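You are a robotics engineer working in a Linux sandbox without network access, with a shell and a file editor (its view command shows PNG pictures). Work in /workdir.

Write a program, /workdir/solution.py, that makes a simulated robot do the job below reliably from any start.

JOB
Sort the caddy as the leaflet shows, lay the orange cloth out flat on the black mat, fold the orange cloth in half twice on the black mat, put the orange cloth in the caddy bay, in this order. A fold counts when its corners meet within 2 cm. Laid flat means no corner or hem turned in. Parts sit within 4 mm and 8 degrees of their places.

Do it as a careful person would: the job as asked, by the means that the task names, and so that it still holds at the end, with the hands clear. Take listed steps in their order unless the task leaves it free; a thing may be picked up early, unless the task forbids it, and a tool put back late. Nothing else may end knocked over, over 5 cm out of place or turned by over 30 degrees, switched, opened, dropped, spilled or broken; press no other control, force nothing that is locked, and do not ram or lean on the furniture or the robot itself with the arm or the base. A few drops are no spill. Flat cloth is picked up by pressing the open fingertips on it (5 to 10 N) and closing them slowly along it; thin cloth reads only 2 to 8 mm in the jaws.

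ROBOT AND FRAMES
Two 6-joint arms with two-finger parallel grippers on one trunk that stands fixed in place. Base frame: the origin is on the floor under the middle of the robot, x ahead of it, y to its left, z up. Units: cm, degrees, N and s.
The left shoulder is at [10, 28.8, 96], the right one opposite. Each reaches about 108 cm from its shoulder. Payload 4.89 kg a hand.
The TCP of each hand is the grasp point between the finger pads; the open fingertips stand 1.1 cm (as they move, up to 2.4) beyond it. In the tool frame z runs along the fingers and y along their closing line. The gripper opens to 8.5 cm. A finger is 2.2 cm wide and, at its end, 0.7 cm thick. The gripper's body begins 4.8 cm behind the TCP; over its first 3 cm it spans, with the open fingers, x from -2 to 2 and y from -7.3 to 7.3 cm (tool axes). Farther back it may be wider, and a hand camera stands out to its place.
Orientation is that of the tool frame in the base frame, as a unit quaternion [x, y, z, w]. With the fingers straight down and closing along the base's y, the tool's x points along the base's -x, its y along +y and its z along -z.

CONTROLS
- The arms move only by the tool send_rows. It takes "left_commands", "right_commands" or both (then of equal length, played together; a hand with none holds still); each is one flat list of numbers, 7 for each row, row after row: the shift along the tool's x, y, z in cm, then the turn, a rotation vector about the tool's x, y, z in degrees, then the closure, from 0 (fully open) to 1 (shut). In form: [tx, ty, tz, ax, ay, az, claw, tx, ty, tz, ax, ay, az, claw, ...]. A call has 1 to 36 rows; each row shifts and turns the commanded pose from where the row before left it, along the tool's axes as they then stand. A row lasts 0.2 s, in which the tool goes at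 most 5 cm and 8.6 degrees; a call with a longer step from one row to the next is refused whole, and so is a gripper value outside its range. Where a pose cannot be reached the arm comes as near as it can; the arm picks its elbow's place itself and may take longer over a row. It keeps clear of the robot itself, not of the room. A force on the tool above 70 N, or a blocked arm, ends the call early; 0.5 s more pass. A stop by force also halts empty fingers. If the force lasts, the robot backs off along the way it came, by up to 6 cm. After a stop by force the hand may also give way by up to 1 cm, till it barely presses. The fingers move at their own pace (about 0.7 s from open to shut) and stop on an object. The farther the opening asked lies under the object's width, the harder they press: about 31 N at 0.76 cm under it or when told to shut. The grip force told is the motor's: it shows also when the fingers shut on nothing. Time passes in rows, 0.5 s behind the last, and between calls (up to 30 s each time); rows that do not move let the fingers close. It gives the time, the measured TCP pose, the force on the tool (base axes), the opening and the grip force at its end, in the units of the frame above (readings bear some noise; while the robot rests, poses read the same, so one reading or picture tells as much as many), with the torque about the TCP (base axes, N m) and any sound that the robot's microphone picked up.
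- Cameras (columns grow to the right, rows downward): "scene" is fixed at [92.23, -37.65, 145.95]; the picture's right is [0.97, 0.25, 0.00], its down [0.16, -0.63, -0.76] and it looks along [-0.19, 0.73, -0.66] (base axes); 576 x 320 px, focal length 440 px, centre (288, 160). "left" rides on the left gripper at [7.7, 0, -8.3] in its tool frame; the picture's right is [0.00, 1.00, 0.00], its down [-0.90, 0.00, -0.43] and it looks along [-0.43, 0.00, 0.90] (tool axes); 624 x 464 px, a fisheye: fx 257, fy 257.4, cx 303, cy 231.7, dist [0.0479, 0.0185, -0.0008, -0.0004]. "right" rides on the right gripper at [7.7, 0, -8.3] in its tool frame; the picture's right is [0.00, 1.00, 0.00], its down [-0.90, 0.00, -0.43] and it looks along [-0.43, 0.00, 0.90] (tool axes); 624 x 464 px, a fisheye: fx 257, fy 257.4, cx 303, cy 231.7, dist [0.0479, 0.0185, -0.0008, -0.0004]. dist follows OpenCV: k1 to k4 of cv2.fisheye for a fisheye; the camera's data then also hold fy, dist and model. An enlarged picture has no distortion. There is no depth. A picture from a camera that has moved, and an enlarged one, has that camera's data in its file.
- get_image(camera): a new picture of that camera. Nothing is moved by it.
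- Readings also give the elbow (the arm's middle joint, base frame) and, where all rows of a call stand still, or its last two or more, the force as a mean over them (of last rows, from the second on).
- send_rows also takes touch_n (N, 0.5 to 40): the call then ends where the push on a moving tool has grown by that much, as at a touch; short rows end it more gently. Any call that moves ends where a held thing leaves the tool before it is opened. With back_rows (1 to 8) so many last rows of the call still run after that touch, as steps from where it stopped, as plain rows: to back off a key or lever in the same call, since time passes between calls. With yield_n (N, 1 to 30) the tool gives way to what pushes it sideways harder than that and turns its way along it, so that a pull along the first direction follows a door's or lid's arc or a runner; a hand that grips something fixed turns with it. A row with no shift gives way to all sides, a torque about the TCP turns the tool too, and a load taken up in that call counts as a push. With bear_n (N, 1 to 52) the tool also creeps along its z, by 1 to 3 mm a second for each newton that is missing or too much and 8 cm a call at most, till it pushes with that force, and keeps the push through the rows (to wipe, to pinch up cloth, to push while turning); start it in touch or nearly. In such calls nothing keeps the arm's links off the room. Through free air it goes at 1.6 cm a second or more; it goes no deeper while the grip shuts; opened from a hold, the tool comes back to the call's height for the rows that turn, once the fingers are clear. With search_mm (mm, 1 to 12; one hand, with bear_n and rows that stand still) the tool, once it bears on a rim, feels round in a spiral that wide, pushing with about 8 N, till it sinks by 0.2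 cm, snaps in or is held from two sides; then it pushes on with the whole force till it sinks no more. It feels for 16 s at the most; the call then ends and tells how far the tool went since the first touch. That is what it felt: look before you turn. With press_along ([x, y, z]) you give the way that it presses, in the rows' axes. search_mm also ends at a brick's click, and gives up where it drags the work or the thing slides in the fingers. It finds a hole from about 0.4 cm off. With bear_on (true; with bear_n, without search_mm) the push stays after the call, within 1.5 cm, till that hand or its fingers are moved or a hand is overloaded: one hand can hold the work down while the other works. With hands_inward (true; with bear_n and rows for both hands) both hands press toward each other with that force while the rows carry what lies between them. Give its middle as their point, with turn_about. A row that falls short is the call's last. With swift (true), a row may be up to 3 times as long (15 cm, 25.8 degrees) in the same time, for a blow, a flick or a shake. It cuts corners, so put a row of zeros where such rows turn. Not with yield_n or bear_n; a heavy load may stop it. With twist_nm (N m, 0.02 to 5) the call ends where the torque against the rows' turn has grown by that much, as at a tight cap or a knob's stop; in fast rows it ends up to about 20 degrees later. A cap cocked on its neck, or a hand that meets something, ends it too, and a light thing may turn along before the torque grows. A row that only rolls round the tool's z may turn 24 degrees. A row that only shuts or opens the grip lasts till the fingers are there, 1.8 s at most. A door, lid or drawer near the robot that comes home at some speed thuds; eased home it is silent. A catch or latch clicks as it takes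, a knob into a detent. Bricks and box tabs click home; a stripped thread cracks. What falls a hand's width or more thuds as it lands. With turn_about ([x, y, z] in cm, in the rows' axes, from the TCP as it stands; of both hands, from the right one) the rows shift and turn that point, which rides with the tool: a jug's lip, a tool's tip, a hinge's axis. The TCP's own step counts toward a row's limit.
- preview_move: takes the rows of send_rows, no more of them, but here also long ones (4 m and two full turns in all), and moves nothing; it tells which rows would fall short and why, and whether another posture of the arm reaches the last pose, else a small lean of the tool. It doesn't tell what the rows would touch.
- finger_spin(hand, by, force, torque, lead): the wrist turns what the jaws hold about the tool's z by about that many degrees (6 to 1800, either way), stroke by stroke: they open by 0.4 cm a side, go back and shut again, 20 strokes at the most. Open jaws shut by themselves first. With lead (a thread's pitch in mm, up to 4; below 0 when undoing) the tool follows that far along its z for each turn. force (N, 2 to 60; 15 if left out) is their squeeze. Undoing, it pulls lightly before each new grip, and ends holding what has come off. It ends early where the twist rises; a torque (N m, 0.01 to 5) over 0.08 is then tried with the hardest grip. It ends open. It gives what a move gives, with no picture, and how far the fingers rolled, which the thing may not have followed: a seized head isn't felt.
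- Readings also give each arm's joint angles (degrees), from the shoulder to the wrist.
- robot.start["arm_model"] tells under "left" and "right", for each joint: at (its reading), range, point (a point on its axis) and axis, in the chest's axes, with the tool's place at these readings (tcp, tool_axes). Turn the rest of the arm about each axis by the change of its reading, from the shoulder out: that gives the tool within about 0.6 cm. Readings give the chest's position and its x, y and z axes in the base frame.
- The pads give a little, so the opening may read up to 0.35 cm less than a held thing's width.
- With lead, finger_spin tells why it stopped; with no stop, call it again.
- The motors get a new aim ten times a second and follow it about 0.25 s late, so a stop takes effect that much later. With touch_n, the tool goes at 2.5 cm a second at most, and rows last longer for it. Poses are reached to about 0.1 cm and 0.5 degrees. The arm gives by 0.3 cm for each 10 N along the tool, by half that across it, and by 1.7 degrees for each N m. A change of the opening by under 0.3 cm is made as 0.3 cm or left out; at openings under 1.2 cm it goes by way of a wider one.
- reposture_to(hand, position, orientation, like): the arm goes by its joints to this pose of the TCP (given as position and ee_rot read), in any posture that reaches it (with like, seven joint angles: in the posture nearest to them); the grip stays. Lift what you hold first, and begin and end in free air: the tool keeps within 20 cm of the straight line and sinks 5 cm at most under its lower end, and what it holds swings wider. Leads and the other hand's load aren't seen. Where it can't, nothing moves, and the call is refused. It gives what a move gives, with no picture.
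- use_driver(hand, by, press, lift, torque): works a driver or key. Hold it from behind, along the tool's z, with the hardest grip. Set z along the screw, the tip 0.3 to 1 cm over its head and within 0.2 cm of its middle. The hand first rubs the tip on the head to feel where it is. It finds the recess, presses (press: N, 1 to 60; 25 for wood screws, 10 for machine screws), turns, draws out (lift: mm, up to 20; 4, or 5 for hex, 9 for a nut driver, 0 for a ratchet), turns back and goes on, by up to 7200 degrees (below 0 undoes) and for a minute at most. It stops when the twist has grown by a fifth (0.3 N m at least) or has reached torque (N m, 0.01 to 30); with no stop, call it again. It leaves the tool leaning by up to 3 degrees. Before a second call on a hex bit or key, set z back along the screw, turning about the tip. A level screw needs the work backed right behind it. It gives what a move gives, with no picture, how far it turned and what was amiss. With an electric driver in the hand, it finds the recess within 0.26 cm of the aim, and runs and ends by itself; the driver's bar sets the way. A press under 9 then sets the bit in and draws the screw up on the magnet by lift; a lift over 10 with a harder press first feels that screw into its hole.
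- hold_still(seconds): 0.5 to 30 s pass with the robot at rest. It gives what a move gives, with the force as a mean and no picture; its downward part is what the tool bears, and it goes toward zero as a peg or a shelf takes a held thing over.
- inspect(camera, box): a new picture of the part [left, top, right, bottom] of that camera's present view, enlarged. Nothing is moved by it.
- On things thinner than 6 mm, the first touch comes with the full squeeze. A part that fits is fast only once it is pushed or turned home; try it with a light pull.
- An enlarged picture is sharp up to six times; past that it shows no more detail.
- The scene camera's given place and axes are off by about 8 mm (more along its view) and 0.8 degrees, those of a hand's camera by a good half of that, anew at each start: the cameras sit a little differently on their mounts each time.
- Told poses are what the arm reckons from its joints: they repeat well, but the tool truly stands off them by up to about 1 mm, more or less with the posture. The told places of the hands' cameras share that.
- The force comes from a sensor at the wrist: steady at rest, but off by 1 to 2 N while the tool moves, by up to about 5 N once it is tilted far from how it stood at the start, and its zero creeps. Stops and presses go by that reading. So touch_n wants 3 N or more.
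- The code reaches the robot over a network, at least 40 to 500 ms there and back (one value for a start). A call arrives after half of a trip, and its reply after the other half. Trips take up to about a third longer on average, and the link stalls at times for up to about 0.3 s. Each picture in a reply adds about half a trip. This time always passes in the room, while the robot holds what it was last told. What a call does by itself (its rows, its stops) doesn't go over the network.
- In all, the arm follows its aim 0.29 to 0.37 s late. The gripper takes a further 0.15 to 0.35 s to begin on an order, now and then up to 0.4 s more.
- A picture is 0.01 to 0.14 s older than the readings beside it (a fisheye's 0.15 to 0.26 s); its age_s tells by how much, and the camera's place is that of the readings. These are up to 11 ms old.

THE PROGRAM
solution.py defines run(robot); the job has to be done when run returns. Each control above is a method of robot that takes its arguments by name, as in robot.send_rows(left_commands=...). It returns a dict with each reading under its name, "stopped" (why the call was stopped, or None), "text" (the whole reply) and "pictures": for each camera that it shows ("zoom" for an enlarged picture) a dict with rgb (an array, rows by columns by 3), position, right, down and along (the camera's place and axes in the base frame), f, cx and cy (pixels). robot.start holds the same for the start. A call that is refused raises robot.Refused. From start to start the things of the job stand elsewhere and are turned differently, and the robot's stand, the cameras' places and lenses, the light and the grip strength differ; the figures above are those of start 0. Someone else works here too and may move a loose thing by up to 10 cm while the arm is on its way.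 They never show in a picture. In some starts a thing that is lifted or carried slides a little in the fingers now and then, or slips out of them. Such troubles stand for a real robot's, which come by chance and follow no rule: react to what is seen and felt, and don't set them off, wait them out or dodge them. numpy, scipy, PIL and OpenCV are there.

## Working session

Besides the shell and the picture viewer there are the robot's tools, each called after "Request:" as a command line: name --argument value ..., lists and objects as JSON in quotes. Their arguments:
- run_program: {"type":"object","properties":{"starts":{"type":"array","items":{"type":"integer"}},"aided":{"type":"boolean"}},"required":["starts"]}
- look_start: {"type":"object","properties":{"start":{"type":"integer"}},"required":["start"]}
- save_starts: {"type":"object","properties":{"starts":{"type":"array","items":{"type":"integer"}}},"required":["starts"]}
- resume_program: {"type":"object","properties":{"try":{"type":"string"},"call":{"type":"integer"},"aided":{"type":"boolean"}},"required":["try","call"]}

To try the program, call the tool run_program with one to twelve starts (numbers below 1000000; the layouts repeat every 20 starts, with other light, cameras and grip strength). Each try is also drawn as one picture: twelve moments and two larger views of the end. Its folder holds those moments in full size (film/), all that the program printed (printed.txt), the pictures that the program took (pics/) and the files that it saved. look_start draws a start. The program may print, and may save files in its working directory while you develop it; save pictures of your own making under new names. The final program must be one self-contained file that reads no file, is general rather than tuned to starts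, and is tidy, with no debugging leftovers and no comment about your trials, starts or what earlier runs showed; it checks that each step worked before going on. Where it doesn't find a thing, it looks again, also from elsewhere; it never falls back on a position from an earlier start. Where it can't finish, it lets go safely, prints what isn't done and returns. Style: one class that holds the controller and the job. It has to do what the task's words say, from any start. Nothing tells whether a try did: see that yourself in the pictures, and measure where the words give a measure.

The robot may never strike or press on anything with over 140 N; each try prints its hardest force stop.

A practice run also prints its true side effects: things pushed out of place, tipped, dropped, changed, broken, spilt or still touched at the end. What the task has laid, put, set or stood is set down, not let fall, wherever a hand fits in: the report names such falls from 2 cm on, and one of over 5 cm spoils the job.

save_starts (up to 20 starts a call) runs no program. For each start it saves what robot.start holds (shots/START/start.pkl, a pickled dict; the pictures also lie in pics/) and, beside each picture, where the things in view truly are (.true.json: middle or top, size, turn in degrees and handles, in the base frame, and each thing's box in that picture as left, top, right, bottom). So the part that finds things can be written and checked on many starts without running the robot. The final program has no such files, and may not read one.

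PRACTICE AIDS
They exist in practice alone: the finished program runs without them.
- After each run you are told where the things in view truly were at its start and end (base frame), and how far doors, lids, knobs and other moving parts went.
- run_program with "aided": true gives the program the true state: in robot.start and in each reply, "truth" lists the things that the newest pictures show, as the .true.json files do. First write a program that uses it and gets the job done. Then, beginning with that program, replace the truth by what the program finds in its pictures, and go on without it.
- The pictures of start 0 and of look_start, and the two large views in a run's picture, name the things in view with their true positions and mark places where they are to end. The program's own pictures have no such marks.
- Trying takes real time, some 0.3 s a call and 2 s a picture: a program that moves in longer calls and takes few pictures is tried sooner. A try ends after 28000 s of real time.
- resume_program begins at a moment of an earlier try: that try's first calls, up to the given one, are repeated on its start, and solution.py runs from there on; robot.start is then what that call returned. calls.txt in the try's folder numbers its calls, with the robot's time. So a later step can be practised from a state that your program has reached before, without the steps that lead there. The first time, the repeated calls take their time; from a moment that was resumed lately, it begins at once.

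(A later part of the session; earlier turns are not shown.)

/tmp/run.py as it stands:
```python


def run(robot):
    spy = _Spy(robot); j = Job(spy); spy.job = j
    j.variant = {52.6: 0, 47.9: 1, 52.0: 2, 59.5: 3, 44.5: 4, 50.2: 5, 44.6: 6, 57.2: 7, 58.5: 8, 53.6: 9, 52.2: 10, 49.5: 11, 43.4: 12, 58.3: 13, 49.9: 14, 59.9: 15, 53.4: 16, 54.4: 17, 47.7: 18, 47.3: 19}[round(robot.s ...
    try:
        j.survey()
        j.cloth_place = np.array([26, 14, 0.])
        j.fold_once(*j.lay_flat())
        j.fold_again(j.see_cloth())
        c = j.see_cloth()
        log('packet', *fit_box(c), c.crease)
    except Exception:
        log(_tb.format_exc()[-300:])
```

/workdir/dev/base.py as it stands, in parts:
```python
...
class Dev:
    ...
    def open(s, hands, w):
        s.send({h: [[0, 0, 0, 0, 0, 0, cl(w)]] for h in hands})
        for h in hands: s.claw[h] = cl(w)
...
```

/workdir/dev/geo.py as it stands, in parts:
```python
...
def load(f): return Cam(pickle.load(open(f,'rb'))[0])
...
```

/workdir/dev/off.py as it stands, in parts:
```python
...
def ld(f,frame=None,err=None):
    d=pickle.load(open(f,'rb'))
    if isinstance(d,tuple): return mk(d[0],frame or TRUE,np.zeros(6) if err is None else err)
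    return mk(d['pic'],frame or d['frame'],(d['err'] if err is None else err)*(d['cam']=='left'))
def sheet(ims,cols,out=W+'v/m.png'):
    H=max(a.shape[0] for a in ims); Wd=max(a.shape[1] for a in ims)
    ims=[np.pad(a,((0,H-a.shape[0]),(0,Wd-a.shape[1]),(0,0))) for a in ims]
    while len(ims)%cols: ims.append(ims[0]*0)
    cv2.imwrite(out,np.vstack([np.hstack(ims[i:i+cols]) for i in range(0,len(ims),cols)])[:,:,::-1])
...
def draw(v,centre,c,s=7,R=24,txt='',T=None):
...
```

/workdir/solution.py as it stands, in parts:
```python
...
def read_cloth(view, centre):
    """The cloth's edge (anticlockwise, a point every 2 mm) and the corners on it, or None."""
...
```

```bash
cd /workdir; cat src/60_cloth.py; cat src/dbg.py; cat /tmp/run2.py; cat /tmp/mkv.py
```

```text
    # ------------------------------------------------------------ handling cloth

    def see_cloth(self):
        """The cloth as it looks from straight above."""
        guesses = [self.cloth_place, 0 * Z, 25 * X + 12 * Y, -25 * X, 45 * X]
        for point in (guess for guess in guesses if guess is not None):
            for _ in range(3):
                view = self.look_down(point, 42, 24, pitch=-8)
                cloth = read_cloth(view, point + 0.15 * Z)
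                if cloth is None:
                    break
                self.cloth_place = level(cloth.middle)
                if np.abs(cloth.edge - point).max() < 21:
                    truth(self, ['cloth'])
                    log('     cloth area', cloth.area / CLOTH_SIDE ** 2, cloth.middle, 'corners', *['%s:%.1f' % (c.place[:2].round(1).tolist(), c.flaw) for c in cloth.corners], 't', self.state['time_s'], 'wall', int(_tm.time()) % 10000)
                    return cloth
                point = self.cloth_place
        raise RuntimeError('the orange cloth was not found')

    def reach_over(self, hand, tip, yaw, opening=0.0, steepest=40):
        """The most upright pose, swung along yaw, that has the fingertips at tip, or None."""
        for pitch in range(0, steepest + 1, 4) if hand == 'right' else (0, 10, -10, 20, -20):
            axes = attitude(yaw, pitch)
            position = tcp_over(tip, axes, opening)
            if self.joints(hand, position, axes) is not None:
                return position, axes
        return None

    def set_on(self, spots, opening):
        """Sets the open fingertips on the spots {hand: (place, yaw)}."""
        for hand, (place, yaw) in sorted(spots.items()):
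            pose = self.reach_over(hand, level(place) + 1.6 * Z, yaw, opening)
            if pose is None:
                raise RuntimeError('the cloth is out of reach')
            self.travel(*pose, opening, hand, height=8)
        for hand in spots:
            self.touch_down(2.8, hand)

    def pinch(self, spots, width=4.4):
        """Pinches the cloth up at the spots; True if each hand then holds some."""
        for force in (7, 9, 9):
            self.set_on(spots, width)
            self.grip(*[width] * 4, hands=spots, bear_n=force)
            self.grip(*np.arange(width - 0.7, 1.5, -0.7), 0, 0, hands=spots, bear_n=force)
            self.grip(0, hands=spots)
            low = [self.opening(h) for h in spots]
            self.shift(0.8 * Z, spots, step=0.4)
            self.grip(0, hands=spots)
            log('  pinch', low, *[(h, self.pose(h)[0].round(1).tolist(), int(np.degrees(np.arccos(-self.pose(h)[1][2, 2]))), self.opening(h)) for h in spots])
            spots = {hand: spot for hand, spot in spots.items() if self.opening(hand) < 0.12}
            if not spots:
                return True
        return False

    def carry(self, ways, step=2.0):
        """Takes the shut fingertips through the ways {hand: [(tip, yaw)]}."""
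        poses = {hand: [self.reach_over(hand, *stop) for stop in way] for hand, way in ways.items()}
        if any(pose is None for way in poses.values() for pose in way):
            raise RuntimeError('the cloth cannot be carried there')
        return self.move_hands(poses, step=step)

    def let_go(self, hands, opening=3.5):
        self.grip(opening, hands=hands)
        self.shift(5 * Z, hands, step=1.5)
        if 'right' in hands:
            self.park()

    def slide(self, spots, by, opening, turn=0.0):
        """Presses lightly on the spots and slides the cloth along under the fingertips."""
        self.set_on(spots, opening)
        self.grip(*[opening] * 3, hands=spots, bear_n=5)
        self.move_hands({hand: [(self.pose(hand)[0] + level(by), spin(turn) @ self.pose(hand)[1])] for hand in spots},
                        step=1.2, turn=4, bear_n=5)
        self.let_go(spots, opening)

    # ------------------------------------------------------------ laying the cloth out

    def draw_out(self, cloth):
        """Draws the cloth by a corner in a wide curve over the mat, so that it spreads behind."""
        corner = min(cloth.corners, key=lambda corner: corner.flaw + span(corner.place) / 10)
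        tip, yaw = level(corner.place + 3.7 * corner.inward), wrap(heading(corner.inward) - 55) + 55
        if self.pinch({'left': (tip, yaw)}):
            way = [(tip + 4 * Z, yaw)]
            if corner.inward @ unit(tip - CURVE[0][0]) < 0.5:
                way += [(tip + 38 * Z, yaw), (CURVE[0][0] + 26 * X + 36 * Z, 45), (CURVE[0][0] + 16 * X + 20 * Z, 45)]
            self.carry({'left': way + CURVE})
            self.cloth_place = -4 * X
        self.let_go(['left'])

    def plan_hold(self, a, b, depth=2.85):
        """How the hands take the hem from corner a to corner b, or None if they cannot."""
        inward = np.cross(Z, unit(b.place - a.place))
        for right, left, way in ((a, b, X), (b, a, -X)):
            yaw = wrap(heading(left.place - right.place) - 120) + 120
            spots = {}
            for hand, corner in (('right', right), ('left', left)):
                across = max((spin(turn) @ corner.inward for turn in (-45, 45)), key=lambda way: way @ inward)
                along = np.sqrt(2) * corner.inward - across
                spots[hand] = level(corner.place + depth * across + 1.6 * along), wrap(heading(along) - yaw, 180) + yaw
            if 45 < yaw < 195 and all(self.reach_over(hand, *spot, steepest=25) for hand, spot in spots.items()):
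                return Hold(spots, way, min(span(b.place - a.place), CLOTH_SIDE) - 3.3)
        return None

    def hang_and_lay(self, hold, width=4.4):
        """Lifts a hem till the cloth hangs, then lays it down across the mat, trailing behind."""
        if not self.pinch(hold.spots, width):
            return self.let_go(HANDS)
        end = (CLOTH_SIDE / 2 - 5.05) * hold.way - X
        rows = {'right': -14.0 * Y, 'left': (hold.spacing - 14.0) * Y}

        def follow(*stops, step=2.0):
            return self.carry({hand: [(end + row - back * hold.way + height * Z, 90) for back, height in stops]
                               for hand, row in rows.items()}, step)

        self.shift(4 * Z, HANDS, step=1.5)
        follow((9, 21), (22, 28), (30, 25.5), step=2.5)
        log('  hung', self.opening('right'), self.opening('left'))
        follow((24, 21.5), (18, 17.5), (12, 12), (6, 6.5), (0, 2.8), (0, 1.2))
        follow((1.5, 0.25), step=0.4)
        for hand in HANDS:
            self.touch_down(1.8, hand)
        self.grip(0, 0, 0, hands=HANDS, bear_n=4)
        poses = {hand: self.pose(hand) for hand in HANDS}
        stops = [(opening, opening / 2 + 1.5 * opening / width) for opening in np.linspace(1.4, width, 6)]
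        stops += [(width, width / 2 + 2)] * 3
        self.move_hands({hand: [(position + out * hold.way + (finger_length(opening) - finger_length(0)) * Z, axes, opening)
                                for opening, out in stops] for hand, (position, axes) in poses.items()}, bear_n=4)
        self.cloth_place = -2 * Y
        self.let_go(HANDS, width)

    def bring_round(self, cloth, a, b):
        """Turns and slides the whole cloth so that both hands can take the hem from a to b."""
        turn = wrap(90 - heading(b.place - a.place), 180)
        near = min((spin(turn) @ (corner.place - cloth.middle))[1] for corner in (a, b))
        self.cloth_place = (-16 - near) * Y
        self.slide({'left': (cloth.middle, 55 - turn / 2)}, self.cloth_place - cloth.middle, FULL_OPENING, turn)

    def lay_flat(self):
        """Works on the cloth till it lies flat on the mat; returns its corners."""
        last_way, smoothed = 0 * X, True
        for _ in range(self.tries):
            cloth = self.see_cloth()
            square = find_square(cloth)
            if square:
                places = np.array([corner.place for corner in square])
                sides = span(places - np.roll(places, 1, 0))
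                log('square', sides, np.array([c.flaw for c in square]), cloth.area / CLOTH_SIDE ** 2)
                if (sides.min() > CLOTH_SIDE - 1.3 and cloth.area > 0.95 * CLOTH_SIDE ** 2
                        and max(corner.flaw for corner in square) < 0.8):
                    return cloth, square
                hold = self.plan_hold(*(square[1:3] if last_way[0] > 0 else square[::-3]), depth=1.4)
                if hold and not smoothed:
                    log('smooth')
                    self.slide(hold.spots, (CLOTH_SIDE - sides[1::2].min() + 1) * hold.way, 0)
                    smoothed = True
                    continue
            hems = find_hems(cloth)
            holds = [(flaw + 0.7 * (hold.way @ last_way > 0), hold)
                     for flaw, a, b in hems[:4] if (hold := self.plan_hold(a, b))]
            log('hems', np.array([h[0] for h in hems]), 'holds', np.array([h[0] for h in holds]))
            if holds and min(flaw for flaw, _ in holds) < hems[0][0] + 3:
                hold = min(holds, key=lambda option: option[0])[1]
                log('lay', hold.way[0], hold.spacing)
                self.hang_and_lay(hold)
                last_way, smoothed = hold.way, False
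            elif hems and hems[0][0] < 3.5:
                log('bring round')
                self.bring_round(cloth, *hems[0][1:])
            else:
                log('draw out')
                self.draw_out(cloth)
        raise RuntimeError('the cloth would not lie flat')

    # ------------------------------------------------------------ folding

    def fold_once(self, cloth, square):
        """Lifts the cloth along its middle, so that its halves hang together, and lays it over."""
        spots = {}
        for hand, (a, b) in (('right', square[:2]), ('left', square[2:])):
            along = unit(b.place - a.place)
            middle = (a.place + b.place) / 2
            inward = np.cross(Z, along)
            nearest = cloth.edge[span(cloth.edge - middle).argmin()]
            spots[hand] = level(middle + ((nearest - middle) @ inward + 1.6) * inward), wrap(heading(inward) - 90, 180) + 90
        if not self.pinch(spots):
            return self.let_go(HANDS)
        across = np.cross(unit(spots['left'][0] - spots['right'][0]), Z)
        for stops in (((0, 15), (-6, 17), (-14, 14.5)), ((-6, 10.3), (0, 6.5), (5, 3), (9, 0.6))):
            self.carry({hand: [(place + side * across + height * Z, yaw) for side, height in stops]
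                        for hand, (place, yaw) in spots.items()}, step=1.7)
        self.let_go(HANDS, 3)

    def edge_pose(self, tip, pitch, opening=0.0):
        """The pose that points away from the robot, pitched down, with the lower fingertip at tip."""
        axes = attitude(0, 0, 90 - pitch)
        return tip + axes[:, 1] * opening / 2 - axes[:, 2] * finger_length(opening), axes, opening

    def overhang(self, box, by):
        """Slides a folded cloth till its near end stands out over the table's edge."""
        inset = min(box.length / 2 + 1, 11)
        spot = box.middle + (inset - box.length / 2) * box.along
        goal = np.array([np.clip(spot[0], -6, 6), self.table_edge - by + inset, 0])
        self.slide({'left': (spot, heading(box.along) - 90)}, goal - spot, 7, 90 - heading(box.along))
        self.cloth_place = goal + (box.length / 2 - inset) * Y

    def take_overhang(self, x):
        """Scoops up the end that stands out over the table's edge and grips all its layers."""
        edge = np.array([x, self.table_edge, 0])
        self.travel(*self.edge_pose(edge - 4 * Y + 16 * Z, 90, 5))
        self.move(self.edge_pose(edge - 7 * Y + 9 * Z, 18, 5),
                  *(self.edge_pose(edge - out * Y - 3.4 * Z, 18, 5) for out in (5.25, 0.25)))
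        tip = edge - 0.55 * Y
        self.move(self.edge_pose(tip, 18, 5), step=1)
        self.move(*(self.edge_pose(tip, 18, opening) for opening in (4, 3, 2, 0)))
        self.grip(0)
        log('  edge grip', self.opening(), self.state['left_contact_force'])
        return tip

    def release_edge(self, opening):
        """Opens above the cloth and draws the lower finger out from under it."""
        position, axes = self.pose()
        self.move((position + 0.3 * Z, axes, opening))
        self.grip(opening)
        self.move((position - 5 * axes[:, 2], axes), (position - 5 * axes[:, 2] + 8 * Z, axes), step=1.5)

    def fold_again(self, strip):
        """Folds the near end of the strip over onto its far end."""
        box = fit_box(strip)
        log('strip', *box, strip.crease)
        length = span(box_corner(strip, box, -1, 1) - box_corner(strip, box, -1, -1))
        self.overhang(box, 2.2)
        strip = self.see_cloth()
        box = fit_box(strip)
        far = level(box_corner(strip, box, -1, 1))
        near = far - length * box.along
        tip = self.take_overhang(near[0] + 5)
        depth = (tip - near) @ box.along
        log('fold 2', far, near, depth)
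        goal = tip + (length - 2 * depth - 0.9) * box.along
        arc = ((0.08, 4, 35), (0.25, 8, 60), (0.5, 9.5, 85), (0.75, 7, 110), (0.92, 3.8, 125), (1, 1.6, 135))
        self.move(*(self.edge_pose(tip + share * (goal - tip) + (height + 0.1) * Z, pitch)
                    for share, height, pitch in arc), step=1.5)
        self.release_edge(2)
        self.cloth_place = box.middle + length / 4 * box.along

CURVE = [(np.array(stop[:3], float), stop[3]) for stop in (
    (2, 13, 4, 45), (-12, 11, 4, 45), (-20, 3, 4, 45), (-19, -6, 4, 60), (-11, -11.5, 4, 95), (-2, -13, 3, 125), (4, -13, 1, 145))]


import pickle as _pk, time as _tm, traceback as _tb
_LOG = open('log.txt', 'w')
def log(*a):
    _LOG.write(' '.join(str(np.round(x, 2).tolist()) if isinstance(x, (np.ndarray, np.floating, float)) else str(x) for x in a) + '\n'); _LOG.flush()


class _Spy:
    def __init__(s, r):
        s._r = r; s.start = r.start; s.n = 0; s.calls = 0; s.truth = None; s.job = None
    def __getattr__(s, name):
        f = getattr(s._r, name)
        def call(**k):
            r = f(**k); s.calls += 1
            if name in ('inspect', 'get_image'):
                s.truth = r.get('truth'); s.n += 1
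                p = r['pictures']['zoom' if name == 'inspect' else k['camera']]
                j = s.job
                _pk.dump(dict(pic=p, truth=s.truth, cam=k['camera'], frame=(j.origin, j.axes), err=j.mount_error, gains=j.gains,
                              state={a: b for a, b in j.state.items() if a not in ('pictures', 'arm_model')}), open('p%03d.pkl' % s.n, 'wb'))
                log('  #%d pic p%03d' % (s.calls, s.n), k['camera'])
            elif r.get('stopped') and 'as much as was asked' not in r['stopped']:
                log('  #%d STOP' % s.calls, r['stopped'][:70])
            return r
        return call


def truth(j, names=None):
    T = j.robot.truth
    for t in (T.get('things', []) if isinstance(T, dict) else T or []):
        if 'tilt' in t and (names is None or t['name'].split()[0] in names):
            log('     true', t['name'].split()[0], j.local(t['centre']), t['yaw'], t['tilt'])
        if t['name'] == 'orange cloth' and names and 'cloth' in names:
            log('     true cloth', j.local(t['own_corners']).round(1), t['lies_open'], round(t['top_z'] - 74.2, 1))


def run(robot):
    spy = _Spy(robot); j = Job(spy); spy.job = j
    j.variant = %s[round(robot.start['left_position'][0], 1)]; j.tries = 6; j.drawn = False
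    try:
        j.survey()
        j.cloth_place = np.array([26, 14, 0.])
        j.fold_once(*j.lay_flat())
        j.fold_again(j.see_cloth())
        c = j.see_cloth()
        log('packet', *fit_box(c), c.crease)
    except Exception:
        log(_tb.format_exc()[-300:])
import pickle,sys,glob
m={round(pickle.load(open('/workdir/shots/%d/start.pkl'%i,'rb'))['left_position'][0],1):i for i in range(20)}
assert len(m)>=18, m
open('/tmp/run.py','w').write(open(sys.argv[1]).read()%(m,))
print(len(m))
```

```bash
cd /workdir; cat src/40_survey.py src/50_sort.py; cat /tmp/run1.py; cat dev/off.py; cat /tmp/t8.py; cat /tmp/sum.py; cat dev/last.sh
```

```text
    # ------------------------------------------------------------ survey

    def set_frame(self, middle, yaw):
        self.origin = self.origin + self.axes @ middle
        self.axes = self.axes @ spin(yaw)

    def spot_mat(self):
        """Sets a rough frame from whichever camera shows the mat; its size tells its height."""
        square = (np.mean(MAT_SIZE),) * 2
        for camera in ('scene', 'left', 'right'):
            view = self.to_view(self.robot.get_image(camera=camera)['pictures'][camera])
            middle, yaw, score = max(
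                (match_outline(view, np.array([60, 0, height]), square, 70, 1, range(0, 90, 9), is_black, 0.05)
                 for height in range(58, 92, 4)), key=lambda fit: fit[2])
            if score > 0.5:
                ahead = heading(middle) - 90
                return self.set_frame(middle, ahead + wrap(yaw - ahead, 90))
        raise RuntimeError('the black mat was not found')

    def survey(self):
        """Finds the mat and the table's edge, and learns how the left camera sits and tints."""
        self.park()
        self.spot_mat()
        view = self.look_down(0 * Z, 40, 27, yaw=-80)
        middle, yaw, score = max(
            (match_outline(view, height * Z, MAT_SIZE, 9, 3, (-8, -4, 0, 4, 8), floor=0.05)
             for height in range(-7, 8)), key=lambda fit: fit[2])
        if score < 0.4:
            raise RuntimeError('the black mat was not found')
        self.set_frame(middle, yaw)
        views = []
        for yaw in (-85, 0, 90, 180):
            self.travel(27 * Z, attitude(yaw), FULL_OPENING)
            self.grip(FULL_OPENING)
            views.append(self.look(0 * Z, 20))
        views.append(self.look_down(-8 * Y, 25, 28, yaw=90))
        views.append(self.look_down(8 * X, 40, 32))
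        self.mount_error, middle, yaw = fit_mat(views)
        views = [remount(view, self.mount_error) for view in views]
        views = [view._replace(origin=(view.origin - middle) @ spin(yaw), axes=spin(-yaw) @ view.axes)
                 for view in views]
        self.set_frame(middle, yaw)
        tint = np.median([plan(view, 0 * Z, 12, 2)[0].mean((0, 1)) for view in views], axis=0)
        self.gains = tint.mean() / tint
        line = np.outer(np.linspace(-12, 12, 25), X) - (MAT_SIZE[1] / 2 + 6.5) * Y - 0.2 * Z
        found, clear = trace_edge(views[-2], line, np.tile(Y, (25, 1)), 6)
        if clear.sum() < 10:
            raise RuntimeError("the table's edge was not found")
        self.table_edge = np.median(found[clear, 1])
        return views

    # ------------------------------------------------------------ caddy

    def find_bay(self):
        """Finds the caddy's bay and which way the block with the holes lies from it."""
        def is_lined(rgb, places):
            return ndimage.uniform_filter((rgb.max(2) < 75) & (rgb[..., 1] > rgb[..., 2]), 30, float) > 0.4

        beside = (MAT_SIZE[0] + BAY_SIZE[0]) / 2 * X
        for middle in ([] if self.bay is None else [self.bay]) + [beside, -beside, beside + 20 * Y]:
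            view = self.look_down(middle, 42, 26)
            middle, yaw, score = match_outline(view, level(middle) + CADDY_TOP * Z, BAY_SIZE, 15, 3,
                                               range(0, 90, 4), is_lined, 0.08)
            if score > 0.4:
                break
        else:
            raise RuntimeError('the caddy was not found')
        view = self.look_down(middle, 40, 23)
        self.bay, yaw, _ = match_outline(view, middle, BAY_SIZE, 2, 8, yaw + np.arange(-3, 4), floor=0.05)

        def woodiness(yaw):
            red, green, _ = cv2.split(plan(view, self.block_middle(yaw), BLOCK_LENGTH / 2, 4)[0] + 1.0)
            return np.mean((red > 1.28 * green) & (red < 1.7 * green))

        self.bay_yaw = wrap(max(yaw + np.arange(0, 360, 90), key=woodiness))
        return view

    def block_middle(self, yaw):
        return level(self.bay) + spin(yaw) @ X * (BAY_SIZE[0] + BLOCK_LENGTH) / 2 + CADDY_TOP * Z

    def find_hole(self, part):
        """The middle of the floor of the hole that fits a part."""
        size = np.add(part.size, HOLE_PLAY)
        block = self.block_middle(self.bay_yaw)

        def in_block(rgb, places):
            return outside(places, block, self.bay_yaw, (BLOCK_LENGTH - 2, BAY_SIZE[1] - 2)) < 0

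        if part not in self.holes:
            view = self.look_down(block, 34, 11)
            for other in PARTS:
                self.holes[other] = match_outline(view, block, np.add(other.size, HOLE_PLAY), 11, 20,
                                                  self.bay_yaw + np.array([0, 90]), in_block)[:2]
        middle, yaw = self.holes[part]
        view = self.look_down(middle, 24, 4.5)
        middle, _, score = match_outline(view, level(middle) + CADDY_TOP * Z, size, 1.2, 30, [yaw], floor=0.03)
        if score < 0.55:
            return None
        self.holes[part] = middle, yaw
        return middle - HOLE_DEPTH * Z, yaw

    # ------------------------------------------------------------ sorting

    def spot_part(self, view, part):
        """Roughly where a part's foot is, by its colour, or None."""
        if part.name == 'red pot':
            def is_lid(rgb, places):
                return ndimage.uniform_filter((np.ptp(rgb, axis=2) < 0.15 * rgb.max(2)) & (rgb.max(2) < 150), 25, float) > 0.8
            rim, _, score = match_outline(view, level(self.bay) + (BAY_FLOOR + part.rim) * Z, part.size, 22, 10, allowed=is_lid, floor=0.03)
            log('lid', score)
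            return rim - part.rim * Z if score > 0.35 else None
        rgb, places = plan(view, level(self.bay) + (BAY_FLOOR + part.rim * 0.7) * Z, 22, 8)
        mask = has_colour(rgb, part) & (outside(places, self.bay, self.bay_yaw, BAY_SIZE) < 0.5)
        patch = largest_patch(ndimage.binary_opening(mask))
        if patch.sum() < 25:
            return None
        return level(places[patch].mean(0)) + BAY_FLOOR * Z

    def find_part(self, part, foot):
        """Where a part stands, seen from straight above a rough place: its foot and yaw, or None."""
        def near_colour(rgb, places):
            return ndimage.distance_transform_edt(~has_colour(rgb, part)) < 25 * part.size[-1] / 2

        for _ in range(3):
            view = self.look_down(foot, 24, 5.5)
            rim, yaw, score = match_outline(view, foot + part.rim * Z, part.size, 2.5, 25,
                                            range(0, 180, 4) if len(part.size) > 1 else [0],
                                            None if part.name == 'red pot' else near_colour, 0.03)
            if score < 0.42:
                return None
            foot = rim - part.rim * Z
            if span(foot - view.origin) < 1.0:
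                break
        return foot, yaw

    def clearance(self, points, part):
        """The least distance of points from the other parts."""
        return min(np.maximum(outside(points, foot, yaw, other.size), points[..., 2] - foot[2] - other.height).min()
                   for other, (foot, yaw) in self.places.items() if other != part)

    def plan_grip(self, part, start, goal):
        """The grip with the most room at both places: TCP from the foot, axes there and there, width."""
        turns = [0.0] if len(part.size) == 1 else wrap(goal[1] - start[1], 180) + np.array([0])
        yaws = np.arange(0, 360, 15) if len(part.size) == 1 else start[1] + np.arange(0, 360, 90)
        options = []
        for yaw, pitch, turn in itertools.product(yaws, (-12, -20, -26, -33), turns):
            width = part.size[-1 if abs(wrap(yaw - start[1], 180)) < 45 else 0]
            axes = attitude(yaw, pitch)
            tip = max(HOLE_DEPTH + 0.45, part.rim - 2.4) * Z
            offset = tip - axes[:, 2] * finger_length(width) + 1.1 * abs(axes[2, 0]) * Z
            offset -= level(offset) * 0.25
            room = min(self.clearance(foot + (offset + hand_shape(width + gap) @ axes.T) @ spin(angle).T, part)
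                       for foot, angle, gap in ((start[0], 0, 1.4), (goal[0], turn, 0.7)))
            merit = min(room, 0.7) - abs(wrap(yaw - 180)) / 400 - abs(pitch + 24) / 200
            options.append((merit, offset, axes, turn, width))
        for merit, offset, axes, turn, width in sorted(options, key=lambda option: -option[0]):
            if all(self.joints('left', foot + spin(angle) @ offset, spin(angle) @ axes) is not None
                   for foot, angle in ((start[0], 0), (goal[0], turn))):
                return offset, axes, turn, width
        raise RuntimeError('the %s is out of reach' % part.name)

    def settle(self, position, axes):
        """Moves to a pose and trims off what the arm missed it by."""
        self.move((position, axes), step=1.5)
        for _ in range(2):
            if np.linalg.norm(self.pose()[0] - position) > 0.03:
                self.move((position, axes))

    def sort_part(self, part, foot):
        goal = self.find_hole(part)
        start = self.find_part(part, foot)
        log(part.name, 'hole', *(goal or ()), 'part', *(start or ()))
        if goal is None or start is None:
            return False
        self.places[part] = start
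        offset, axes, turn, width = self.plan_grip(part, start, goal)
        log('grip', offset, heading(-axes[:, 0]), np.degrees(np.arcsin(axes[2, 0])), turn, width)
        position = start[0] + offset
        self.travel(position + (part.height - offset[2] + 2.8) * Z, axes, width + 1.4)
        if not self.move((position, axes), step=0.5, touch_n=5):
            return False
        self.settle(position, axes)
        self.grip(width - 0.8)
        self.grip(width - 0.8)
        log('held', self.pose()[0] - position, self.opening(), self.state['left_grip_force'], self.state['left_contact_force'])
        if abs(self.opening() - width + 0.15) > 0.35:
            self.grip(width + 1.4)
            return False
        offset = self.pose()[0] - start[0]
        offset -= axes[:, 1] * (offset @ axes[:, 1])
        load = np.vstack([offset + hand_shape(width) @ axes.T, outline(part.size, 16)[0] @ spin(start[1]).T])
        for height in np.arange(CADDY_TOP + 0.7, 11, 0.5):
            way = np.linspace(level(start[0]), level(goal[0]), 25) + height * Z
            if self.clearance(way[:, None] + load, part) > 0.5:
                break
        end, turned = goal[0] + spin(turn) @ offset, spin(turn) @ axes
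        ok = self.move((way[0] + offset, axes), (end + (height - goal[0][2]) * Z, turned), step=2)
        log('carried', height, ok, self.opening(), self.state['left_contact_force'])
        self.settle(end + (HOLE_DEPTH + 0.5) * Z, turned)
        self.look(goal[0] + 2 * Z, 5)
        log('over', self.pose()[0] - end)
        self.move((end - 0.5 * Z, turned), step=0.25, touch_n=5)
        log('down', self.pose()[0] - end, self.state['left_contact_force'])
        if self.pose()[0][2] - end[2] > 0.5:
            self.grip(*[width - 0.8] * 5, bear_n=10, search_mm=3, press_along=(-turned[2]).tolist())
            log('search', self.pose()[0] - end, self.state['left_contact_force'], self.state['text'][:300])
        self.grip(width + 0.7)
        self.shift((part.height - offset[2] + 3) * Z, step=1.5)
        self.places[part] = goal
        seen = self.find_part(part, goal[0])
        log('seen', None if seen is None else seen[0] - goal[0])
        return True

    def sort_caddy(self):
        view = self.find_bay()
        log('bay', self.bay, self.bay_yaw)
        for part in PARTS:
            foot = self.spot_part(view, part)
            log(part.name, foot)
            if foot is not None:
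                self.places[part] = foot, self.bay_yaw
        for part in PARTS:
            self.sort_part(part, self.places[part][0])
            truth(self)


def run(robot):
    spy = _Spy(robot); j = Job(spy); spy.job = j
    try:
        j.survey(); log('frame', j.origin, heading(j.axes[:, 0]), 'edge', j.table_edge, j.mount_error, j.gains, 't', j.state['time_s'])
        j.sort_caddy()
    except Exception:
        log(_tb.format_exc())
import pickle,time,glob,os,sys
W='/workdir/'
src=''.join(open(f).read() for f in sorted(glob.glob(W+'src/[0-9]*.py')))
exec(compile(src,'src','exec'))
TRUE=(np.array([66.5,44.6,74.2]),spin(-45))
def mk(p,frame=TRUE,err=np.zeros(6)):
    j=Job.__new__(Job); j.origin,j.axes=frame; return j.to_view(p,err)
def ld(f,frame=None,err=None):
    d=pickle.load(open(f,'rb'))
    if isinstance(d,tuple): return mk(d[0],frame or TRUE,np.zeros(6) if err is None else err)
    return mk(d['pic'],frame or d['frame'],(d['err'] if err is None else err)*(d['cam']=='left'))
def sheet(ims,cols,out=W+'v/m.png'):
    H=max(a.shape[0] for a in ims); Wd=max(a.shape[1] for a in ims)
    ims=[np.pad(a,((0,H-a.shape[0]),(0,Wd-a.shape[1]),(0,0))) for a in ims]
    while len(ims)%cols: ims.append(ims[0]*0)
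    cv2.imwrite(out,np.vstack([np.hstack(ims[i:i+cols]) for i in range(0,len(ims),cols)])[:,:,::-1])
np.set_printoptions(precision=2,suppress=True,linewidth=200)
def draw(v,centre,c,s=7,R=24,txt='',T=None):
    rgb=plan(v,centre,R,s)[0][::-1].copy()
    P=lambda p:(int(round((p[0]-centre[0]+R)*s)),int(round((R-p[1]+centre[1])*s)))
    if c is not None:
        cv2.polylines(rgb,[np.array([P(p) for p in c.edge])],True,(0,255,255),1)
        for h in find_hems(c): cv2.line(rgb,P(h[1].place),P(h[2].place),(255,255,255),1); cv2.putText(rgb,'%.1f'%h[0],P((h[1].place+h[2].place)/2*.8+c.middle*.2-2*X),0,.45,(0,0,0))
        for k in c.corners:
            cv2.circle(rgb,P(k.place),3,(0,0,255),-1); cv2.putText(rgb,'%.1f'%k.flaw,P(k.place-k.inward*1.5-1.5*X),0,.4,(255,255,0))
        txt+=' A%.2f'%(c.area/CLOTH_SIDE**2)
    for t in (T.get('things',[]) if isinstance(T,dict) else T or []):
        if t['name']=='orange cloth':
            txt+=' T%.2f'%t['lies_open']
            for q in t['own_corners']: cv2.circle(rgb,P((np.array(q)-TRUE[0])@TRUE[1]),5,(0,255,0),1)
    cv2.putText(rgb,txt,(3,13),0,.42,(255,255,255),2);cv2.putText(rgb,txt,(3,13),0,.42,(0,0,0)); return rgb
# t8.py cols scale runprefix [skip]: cloth pictures of the tries, one row a try
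exec(open('/workdir/dev/off.py').read())
import re
cols=int(sys.argv[1]); s=float(sys.argv[2]); skip=int(sys.argv[3]); ims=[]
for d in sys.argv[4:]:
    L=open(d+'/log.txt').read().split('\n'); row=[]; last=None
    for l in L:
        m=re.search(r'pic (p\d+)',l)
        if m: last=m.group(1)
        if 'cloth area' in l: row.append(last)
    row=row[skip:][:cols] if skip>=0 else row[-cols:]
    for p in row:
        f=d+'/'+p+'.pkl'; D=pickle.load(open(f,'rb')); v=ld(f)
        g=D.get('gains',np.ones(3)); v=v._replace(rgb=np.clip(v.rgb*g,0,255).astype(np.uint8))
        ce=level(v.origin)+.15*Z
        ims.append(draw(v,ce,read_cloth(v,ce),s,R=21,txt=d.split('start')[1]+' '+p,T=D['truth']))
    ims+=[np.zeros((5,5,3),np.uint8)]*(-len(ims)%cols if row else cols)
sheet(ims,cols)
import sys,re
for d in sys.argv[1:]:
    out=[]
    for l in open(d+'/log.txt'):
        l=l.strip()
        if l.startswith('pinch'): out.append('P'+'/'.join(re.findall(r', ([\d.]+)\)',l)))
        elif l.startswith('hung'): out.append('H'+l[5:].replace(' ','/'))
        elif l.startswith('cloth area'): out.append('| A'+l.split()[2])
        elif 'pic p' in l or l.startswith(('true','File','^','~','j.','Trace','strip','fold 2','self.','raise')) or not l: pass
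        elif l.startswith('hems'): out.append('holds'+l.split('holds ')[1].replace(' ',''))
        elif l.startswith('square'): v=re.findall(r'\[(.*?)\]',l); out.append('sq %.1f %.1f'%(min(eval(v[0])),max(eval(v[1]))))
        elif l.startswith('packet'): out.append('packet '+l.split('] ')[-1])
        else: out.append(l[:70])
    print(d.split('start')[1]+':',' '.join(out))
# prints the folders of the newest run
n=$(ls -d /workdir/runs/* | sort | tail -1 | sed 's/_start.*//'); ls -d ${n}_* | sort -V
```

View /workdir/start0/pics/000_scene.png

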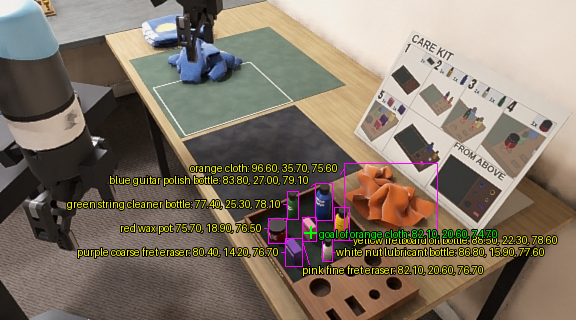

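```bash
cd /workdir; python3 /tmp/sum.py $(sh dev/last.sh); python3 /tmp/t8.py 7 5 0 $(sh dev/last.sh | head -6); nproc
```

```text
0: | A0.28 holds[] draw out P0.4 | A0.61 holds[1.81,5.01] lay -1.0 20.02 P0.31/0.25 H0.31/0.25 | A0.9 holds[0.64,3.44,4.08] lay 1.0 24.4 P0.25/0.19 H0.25/0.19 | A0.93 holds[1.26,2.51] lay 1.0 23.58 P0.31/0.25 H0.31/0.25 | A0.86 holds[2.55] lay -1.0 20.34 P0.59/0.25 H0.59/0.25 | A0.9 holds[2.25,4.92,5.11] lay 1.0 24.4 P0.25/0.25 H0.25/0.25 RuntimeError: the cloth would not lie flat
1: | A0.28 holds[] draw out P0.6 | A0.56 holds[2.55,6.47] lay -1.0 17.89 P0.32/0.24 H0.32/0.24 | A0.86 holds[0.62] lay 1.0 24.4 P0.24/0.2 H0.24/0.2 | A0.9 holds[0.39,4.2] lay -1.0 24.4 P0.24/0.24 H0.24/0.24 | A1.0 sq 27.5 0.4 P0.24/0.24 | A0.51 | A0.49 edge grip 0.24 [0.6, 1.1, 0.9] | A0.27 packet 14.13 14.16 0.65 0.43
2: | A0.29 holds[] draw out P0.58 | A0.55 holds[2.19] lay -1.0 18.48 P0.32/0.25 H0.32/0.25 | A0.88 holds[1.12,4.68,4.74] lay 1.0 23.29 P0.25/0.22 H0.25/0.22 | A0.87 holds[1.28,2.12,3.45] lay -1.0 24.14 P0.25/0.22 H0.25/0.22 | A0.97 holds[0.42,4.43] lay 1.0 24.4 P0.25/0.25 H0.25/0.25 | A0.8 sq 23.2 0.9 smooth RuntimeError: the cloth would not lie flat
3: | A0.24 holds[] draw out P0.23 | A0.59 holds[0.77] lay -1.0 24.04 P0.34/0.19 H0.34/0.19 | A0.68 holds[1.85] lay -1.0 23.77 P0.23/0.19 H0.23/0.19 | A1.0 holds[1.1,1.39,1.95] lay -1.0 24.4 P0.0/0.19 P0.19 H0.19/0.19 | A0.97 sq 26.4 0.8 smooth | A0.97 sq 26.4 0.4 P0.23/0.27 | A0.52 | A0.51 edge grip 0.23 [-2.8, -2.7, 4.0] | A0.27 packet 14.23 13.95 0.69 0.38
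4: | A0.28 holds[] draw out P0.8 loth) RuntimeError: the cloth cannot be carried there
5: | A0.28 holds[] draw out P0.4 | A0.58 holds[1.8] lay -1.0 19.68 P0.44/0.24 H0.44/0.24 | A0.84 holds[2.62] lay -1.0 19.57 P0.44/0.24 H0.44/0.24 | A0.8 holds[4.35,4.49] lay -1.0 19.54 #94 STOP stopped in row 2 (left hand): the held thing left the tool; t P0.24/0.0 P0.76 H0.24/0.52 | A0.85 holds[0.49,4.13] lay 1.0 24.4 P0.24/0.24 H0.24/0.24 | A0.93 sq 24.8 1.0 smooth RuntimeError: the cloth would not lie flat
6: | A0.28 holds[] draw out P0.65 | A0.71 holds[0.29,5.76,7.15] lay -1.0 24.4 P0.23/0.23 H0.23/0.23 | A1.0 sq 27.6 0.4 P0.23/0.27 | A0.51 | A0.49 edge grip 0.23 [-1.4, 3.0, 1.6] | A0.27 packet 13.76 14.13 0.62 3.1
7: | A0.29 holds[] draw out P0.41 | A0.6 holds[1.94,5.81] lay -1.0 19.33 P0.59/0.24 H0.44/0.24 | A0.81 holds[3.56] bring round | A0.71 holds[0.83,7.05] lay 1.0 24.21 P0.24/0.2 H0.24/0.2 | A0.95 sq 26.0 0.6 smooth | A0.97 sq 26.3 0.5 holds[0.52,1.47] lay -1.0 24.28 P0.24/0.24 H0.24/0.24 RuntimeError: the cloth would not lie flat
8: | A0.29 holds[] draw out P0.4 | A0.58 holds[1.85,5.46,6.76] lay -1.0 19.9 P0.68/0.15 H0.4/0.15 | A0.88 holds[0.68,1.95,4.36] lay 1.0 24.4 P0.25/0.25 H0.25/0.25 | A0.97 sq 26.4 1.0 smooth | A0.98 sq 26.8 1.0 holds[1.31,1.03] lay -1.0 23.95 P0.25/0.25 H0.25/0.25 | A1.01 sq 27.4 0.8 P0.25/0.25 | A0.52 | A0.5 edge grip 0.25 [1.6, 1.0, 0.7] | A0.26 packet 13.84 14.19 0.56 0.72
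9: | A0.29 holds[] draw out P0.26 | A0.64 holds[0.47,3.85] lay -1.0 24.4 P0.23/0.23 H0.23/0.23 | A1.0 sq 27.4 0.4 P0.23/0.23 | A0.51 | A0.5 edge grip 0.23 [-1.3, -0.4, 6.2] | A0.27 packet 13.88 14.38 0.75 5.35
10: | A0.28 holds[] draw out P0.68 | A0.6 holds[1.79,6.4,7.04] lay -1.0 20.24 P0.32/0.24 H0.32/0.2 | A0.89 holds[0.57,2.94,4.83] lay 1.0 24.09 P0.24/0.15 H0.24/0.15 | A0.99 sq 26.1 0.8 smooth | A0.99 sq 26.8 0.6 P0.24/0.24 | A0.51 | A0.48 edge grip 0.24 [1.5, 2.0, 2.6] | A0.26 packet 13.88 14.26 0.69 2.88
11: | A0.28 holds[] draw out P0.24 loth) RuntimeError: the cloth cannot be carried there
2
```

View /workdir/v/m.png

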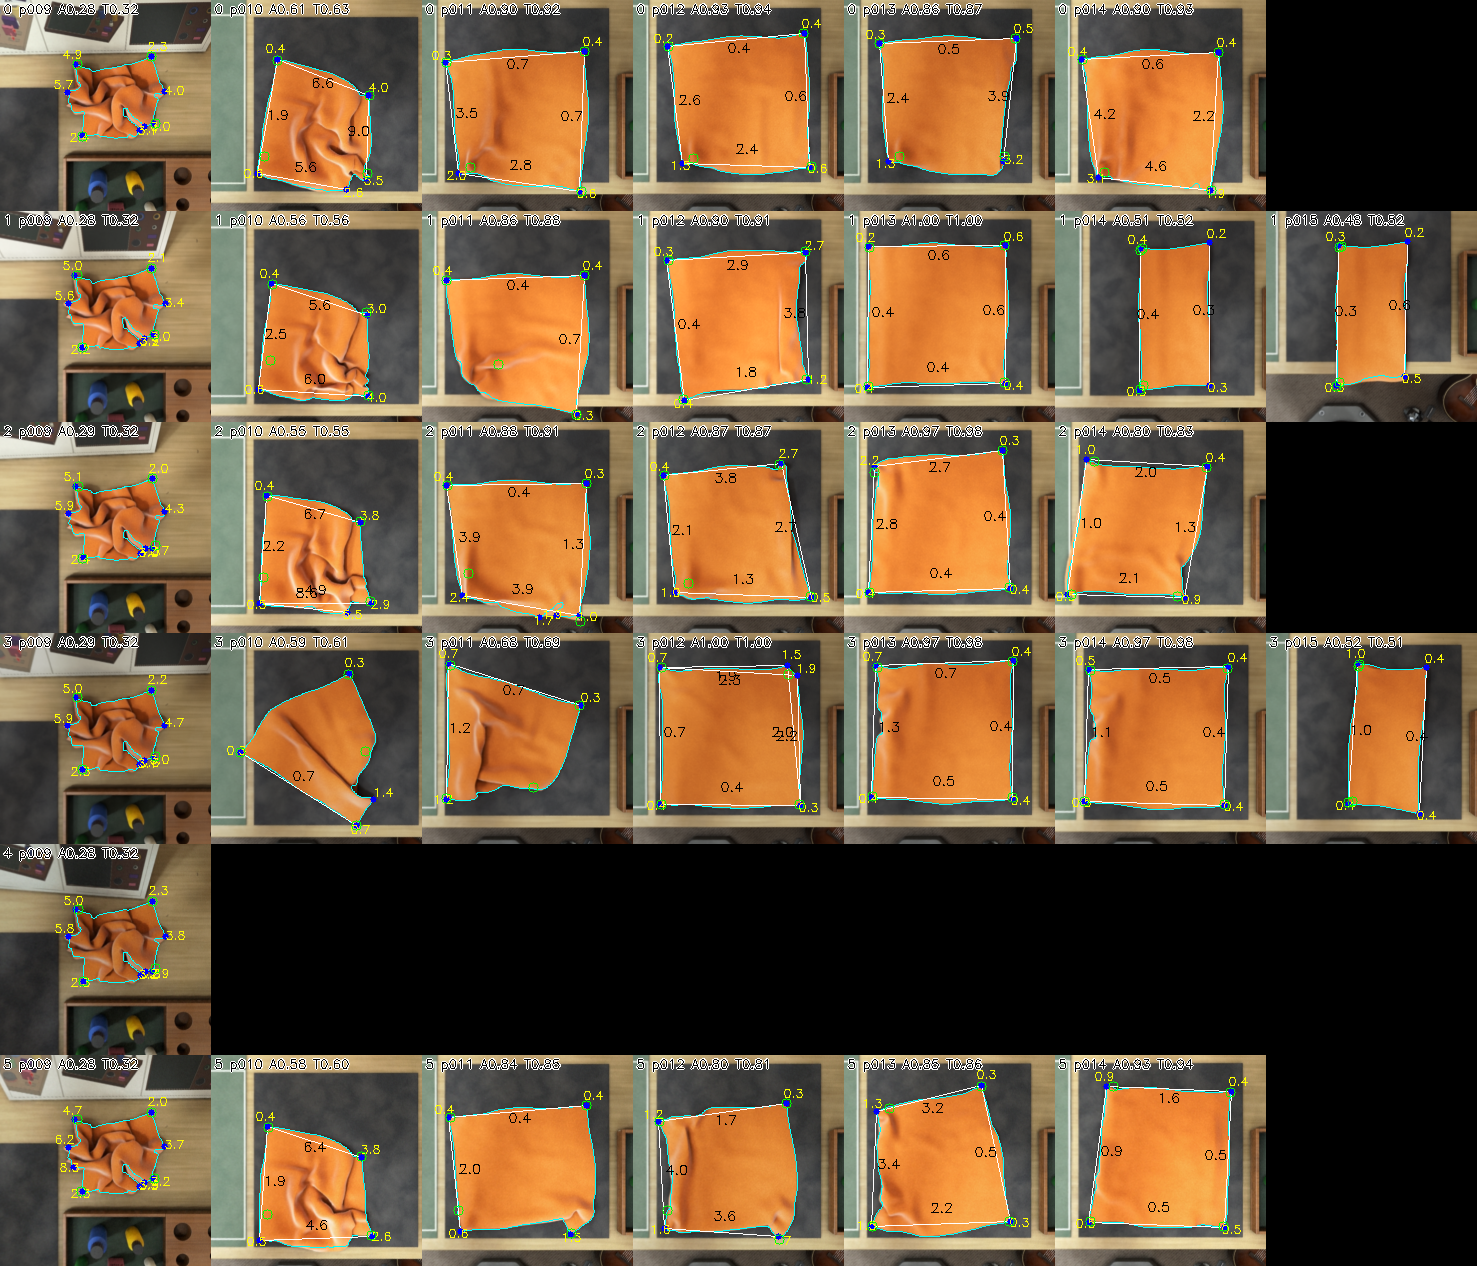

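```bash
cd /workdir; ls runs | sed 's/_start.*//' | uniq -c | tr '\n' ' '; echo; for n in 020 021 022 023; do d=$(ls -d runs/${n}_* | head -1); echo $d; ls $d | tr '\n' ' '; echo; done; cat dev/pm.py | head -40
```

```text
      1 002       1 003       1 004       1 005       4 006       4 007       1 008       1 009       1 010       1 011       1 012       1 013       1 014       1 015       1 016       1 017       1 018       1 019      12 020       1 021       8 022       8 023      10 024      10 025      12 026      12 027 
runs/020_start0
a_heap.pkl a_heap.png b_drag.pkl b_drag.png c_lay0.pkl c_lay0.png c_lay1.pkl c_lay1.png c_lay2.pkl c_lay2.png calls.txt e02.pkl e02.png e04.pkl e04.png e06.pkl e06.png film film.png log.txt pics printed.txt solution.py 
runs/021_start7
a.pkl a.png b.pkl b.png c.pkl c.png calls.txt e00.pkl e00.png e03.pkl e03.png e04.pkl e04.png e05.pkl e05.png film film.png log.txt pics printed.txt solution.py 
runs/022_start0
a_heap.pkl a_heap.png b_drag.pkl b_drag.png b_shove.pkl b_shove.png c_lay0.pkl c_lay0.png c_lay1.pkl c_lay1.png c_lay2.pkl c_lay2.png calls.txt e03.pkl e03.png e04.pkl e04.png e06.pkl e06.png e07.pkl e07.png e09.pkl e09.png e10.pkl e10.png film film.png log.txt pics printed.txt solution.py 
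runs/023_start0
calls.txt film film.png log.txt p001.pkl p002.pkl p003.pkl p004.pkl p005.pkl p006.pkl p007.pkl p008.pkl p009.pkl p010.pkl p011.pkl p012.pkl p013.pkl p014.pkl p015.pkl p016.pkl p017.pkl p018.pkl p019.pkl p020.pkl p021.pkl p022.pkl p023.pkl p024.pkl pics printed.txt solution.py 
# montage of pickled pictures: pm.py cols width files...
import sys,pickle,cv2,numpy as np,os
cols=int(sys.argv[1]); W=int(sys.argv[2]); ims=[]
for f in sys.argv[3:]:
    im=pickle.load(open(f,'rb'))['pic']['rgb'][:,:,::-1]; h=int(im.shape[0]*W/im.shape[1]); im=cv2.resize(im,(W,h),interpolation=cv2.INTER_AREA)
    cv2.putText(im,f.split('/')[-2].split('start')[-1]+' '+os.path.basename(f)[:-4],(3,14),0,0.5,(0,255,255),1); ims.append(im)
rows=[]
for i in range(0,len(ims),cols):
    r=ims[i:i+cols]; H=max(a.shape[0] for a in r)
    rows.append(np.hstack([np.pad(a,((0,H-a.shape[0]),(0,0),(0,0))) for a in r]+[np.zeros((H,W,3),np.uint8)]*(cols-len(r))))
cv2.imwrite('/workdir/v/m.png',np.vstack(rows))
```

```bash
cd /workdir; cat > /tmp/t9.py <<'EOF'
exec(open('/workdir/dev/off.py').read())
ims=[]
for d in sorted(glob.glob('/workdir/runs/020_*'),key=lambda s:int(s.split('start')[1])):
  for n in ('b_drag','c_lay0'):
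    f=d+'/'+n+'.pkl'
    if not os.path.exists(f): ims.append(np.zeros((5,5,3),np.uint8)); continue
    D=pickle.load(open(f,'rb')); v=ld(f); ce=np.array([2,0,.15])
    ims.append(draw(v,ce,read_cloth(v,ce),5.5,R=22,txt=d.split('start')[1]+' '+n,T=D[1] if isinstance(D,tuple) and isinstance(D[1],(list,dict)) else None))
sheet(ims,6)
EOF
python3 /tmp/t9.py; grep -n "def run" -A60 runs/020_start0/solution.py | head -90
```

```text
190:def run(robot):
191-    d = Dev(robot)
192-    var = int(abs(robot.start['left_position'][0]) * 100)
193-    d.go(left=[(d.pose('left')[0] * [1, 1, 0] + 104 * Z, None)], right=[(uv(30, 42, 98), orient(45, 10))], quiet=True)
194-    c = over(d, 'a_heap', (33, 86))
195-    A = int(np.argmin(c @ (U + V))); D = int(np.argmax(c @ (U - V)))
196-    mode = var % 3; print('mode', mode)
197-    p, R, w = [(c[A] + 1.3 * U + 2.9 * V, orient(-45), 4.0), (c[A] + 1.9 * U + 1.9 * V, orient(0), 3.6), (c[A] + 2.2 * U + 1.2 * V, orient(45), 3.4)][mode]
198-    p[2] = 74.3
199-    d.pinch2({'left': (p, R)}, w, high=8)
200-    y0 = [-45, 0, 45][mode]
201-    d.go(left=[(tcp(uv(u, v, z), R), orient(y0 + a)) for u, v, z, a in ((36, 89, 76, 0), (20, 90, 76, 0), (10, 85, 76, 15), (6, 76, 76, 35), (8, 65.5, 75, 55))], step=2)
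202-    d.open(['left'], 3.5); d.up('left', 8, quiet=True)
203-    c = over(d, 'b_drag')
204-    i, j = A, D
205-    for k in range(3):
206-        sgn = 1 if k % 2 == 0 else -1
207-        hang_lay(d, c, i, j, sgn)
208-        c = over(d, 'c_lay%d' % k)
209-        if is_flat(c): break
210-        rest = [x for x in range(4) if x not in (i, j)]; i, j = sorted(rest, key=lambda x: c[x] @ V)
211-    else: return
212-    o = np.argsort(c @ V); n_, f_ = sorted(o[:2], key=lambda x: c[x] @ U), sorted(o[2:], key=lambda x: c[x] @ U)
213-    mn, mf = c[n_].mean(0), c[f_].mean(0); e = unit(mf - mn)
214-    en, ef = unit(c[n_[1]] - c[n_[0]]), unit(c[f_[1]] - c[f_[0]])
215-    pr, pl = mn + 1.7 * e, mf - 1.7 * e; pr[2] = pl[2] = 74.4
216-    RR = orient(head(en) + 90, 22); RL = orient(head(ef) + 90, 0)
217-    d.go(left=[(pl + 14 * Z, RL, cl(4.5))], right=[(pr + 14 * Z - 8 * V, RR, cl(4.5))], quiet=True)
218-    d.pinch2({'right': (pr, RR), 'left': (pl, RL)}, 4.5)
219-    d.zoom(half=80)
220-    x = np.cross(e, Z); sg = 1 if var // 3 % 2 else -1; print('sg', sg)
221-    def both(*w, step=1.5):
222-        d.go(left=[(tcp(pl + sg * u * x + z * Z, RL), RL) for u, z in w], right=[(tcp(pr + sg * u * x + z * Z, RR), RR) for u, z in w], step=step)
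223-    both((0, 13), (-8, 14)); d.zoom(half=80)
224-    both((-7, 11), (-2, 8), (5, 2.5), (10, 0.4))
225-    d.open(['left', 'right'], 3)
226-    d.go(step=1.5, left=[(d.pose('left')[0] + 8 * Z, None)], right=[(d.pose('right')[0] + 8 * Z, None)], quiet=True)
227-    park(d)
228-    c = over(d, 'd_fold')
229-    print('MISMATCH', touv(c[n_[0]] - c[n_[1]]), touv(c[f_[0]] - c[f_[1]]))
```

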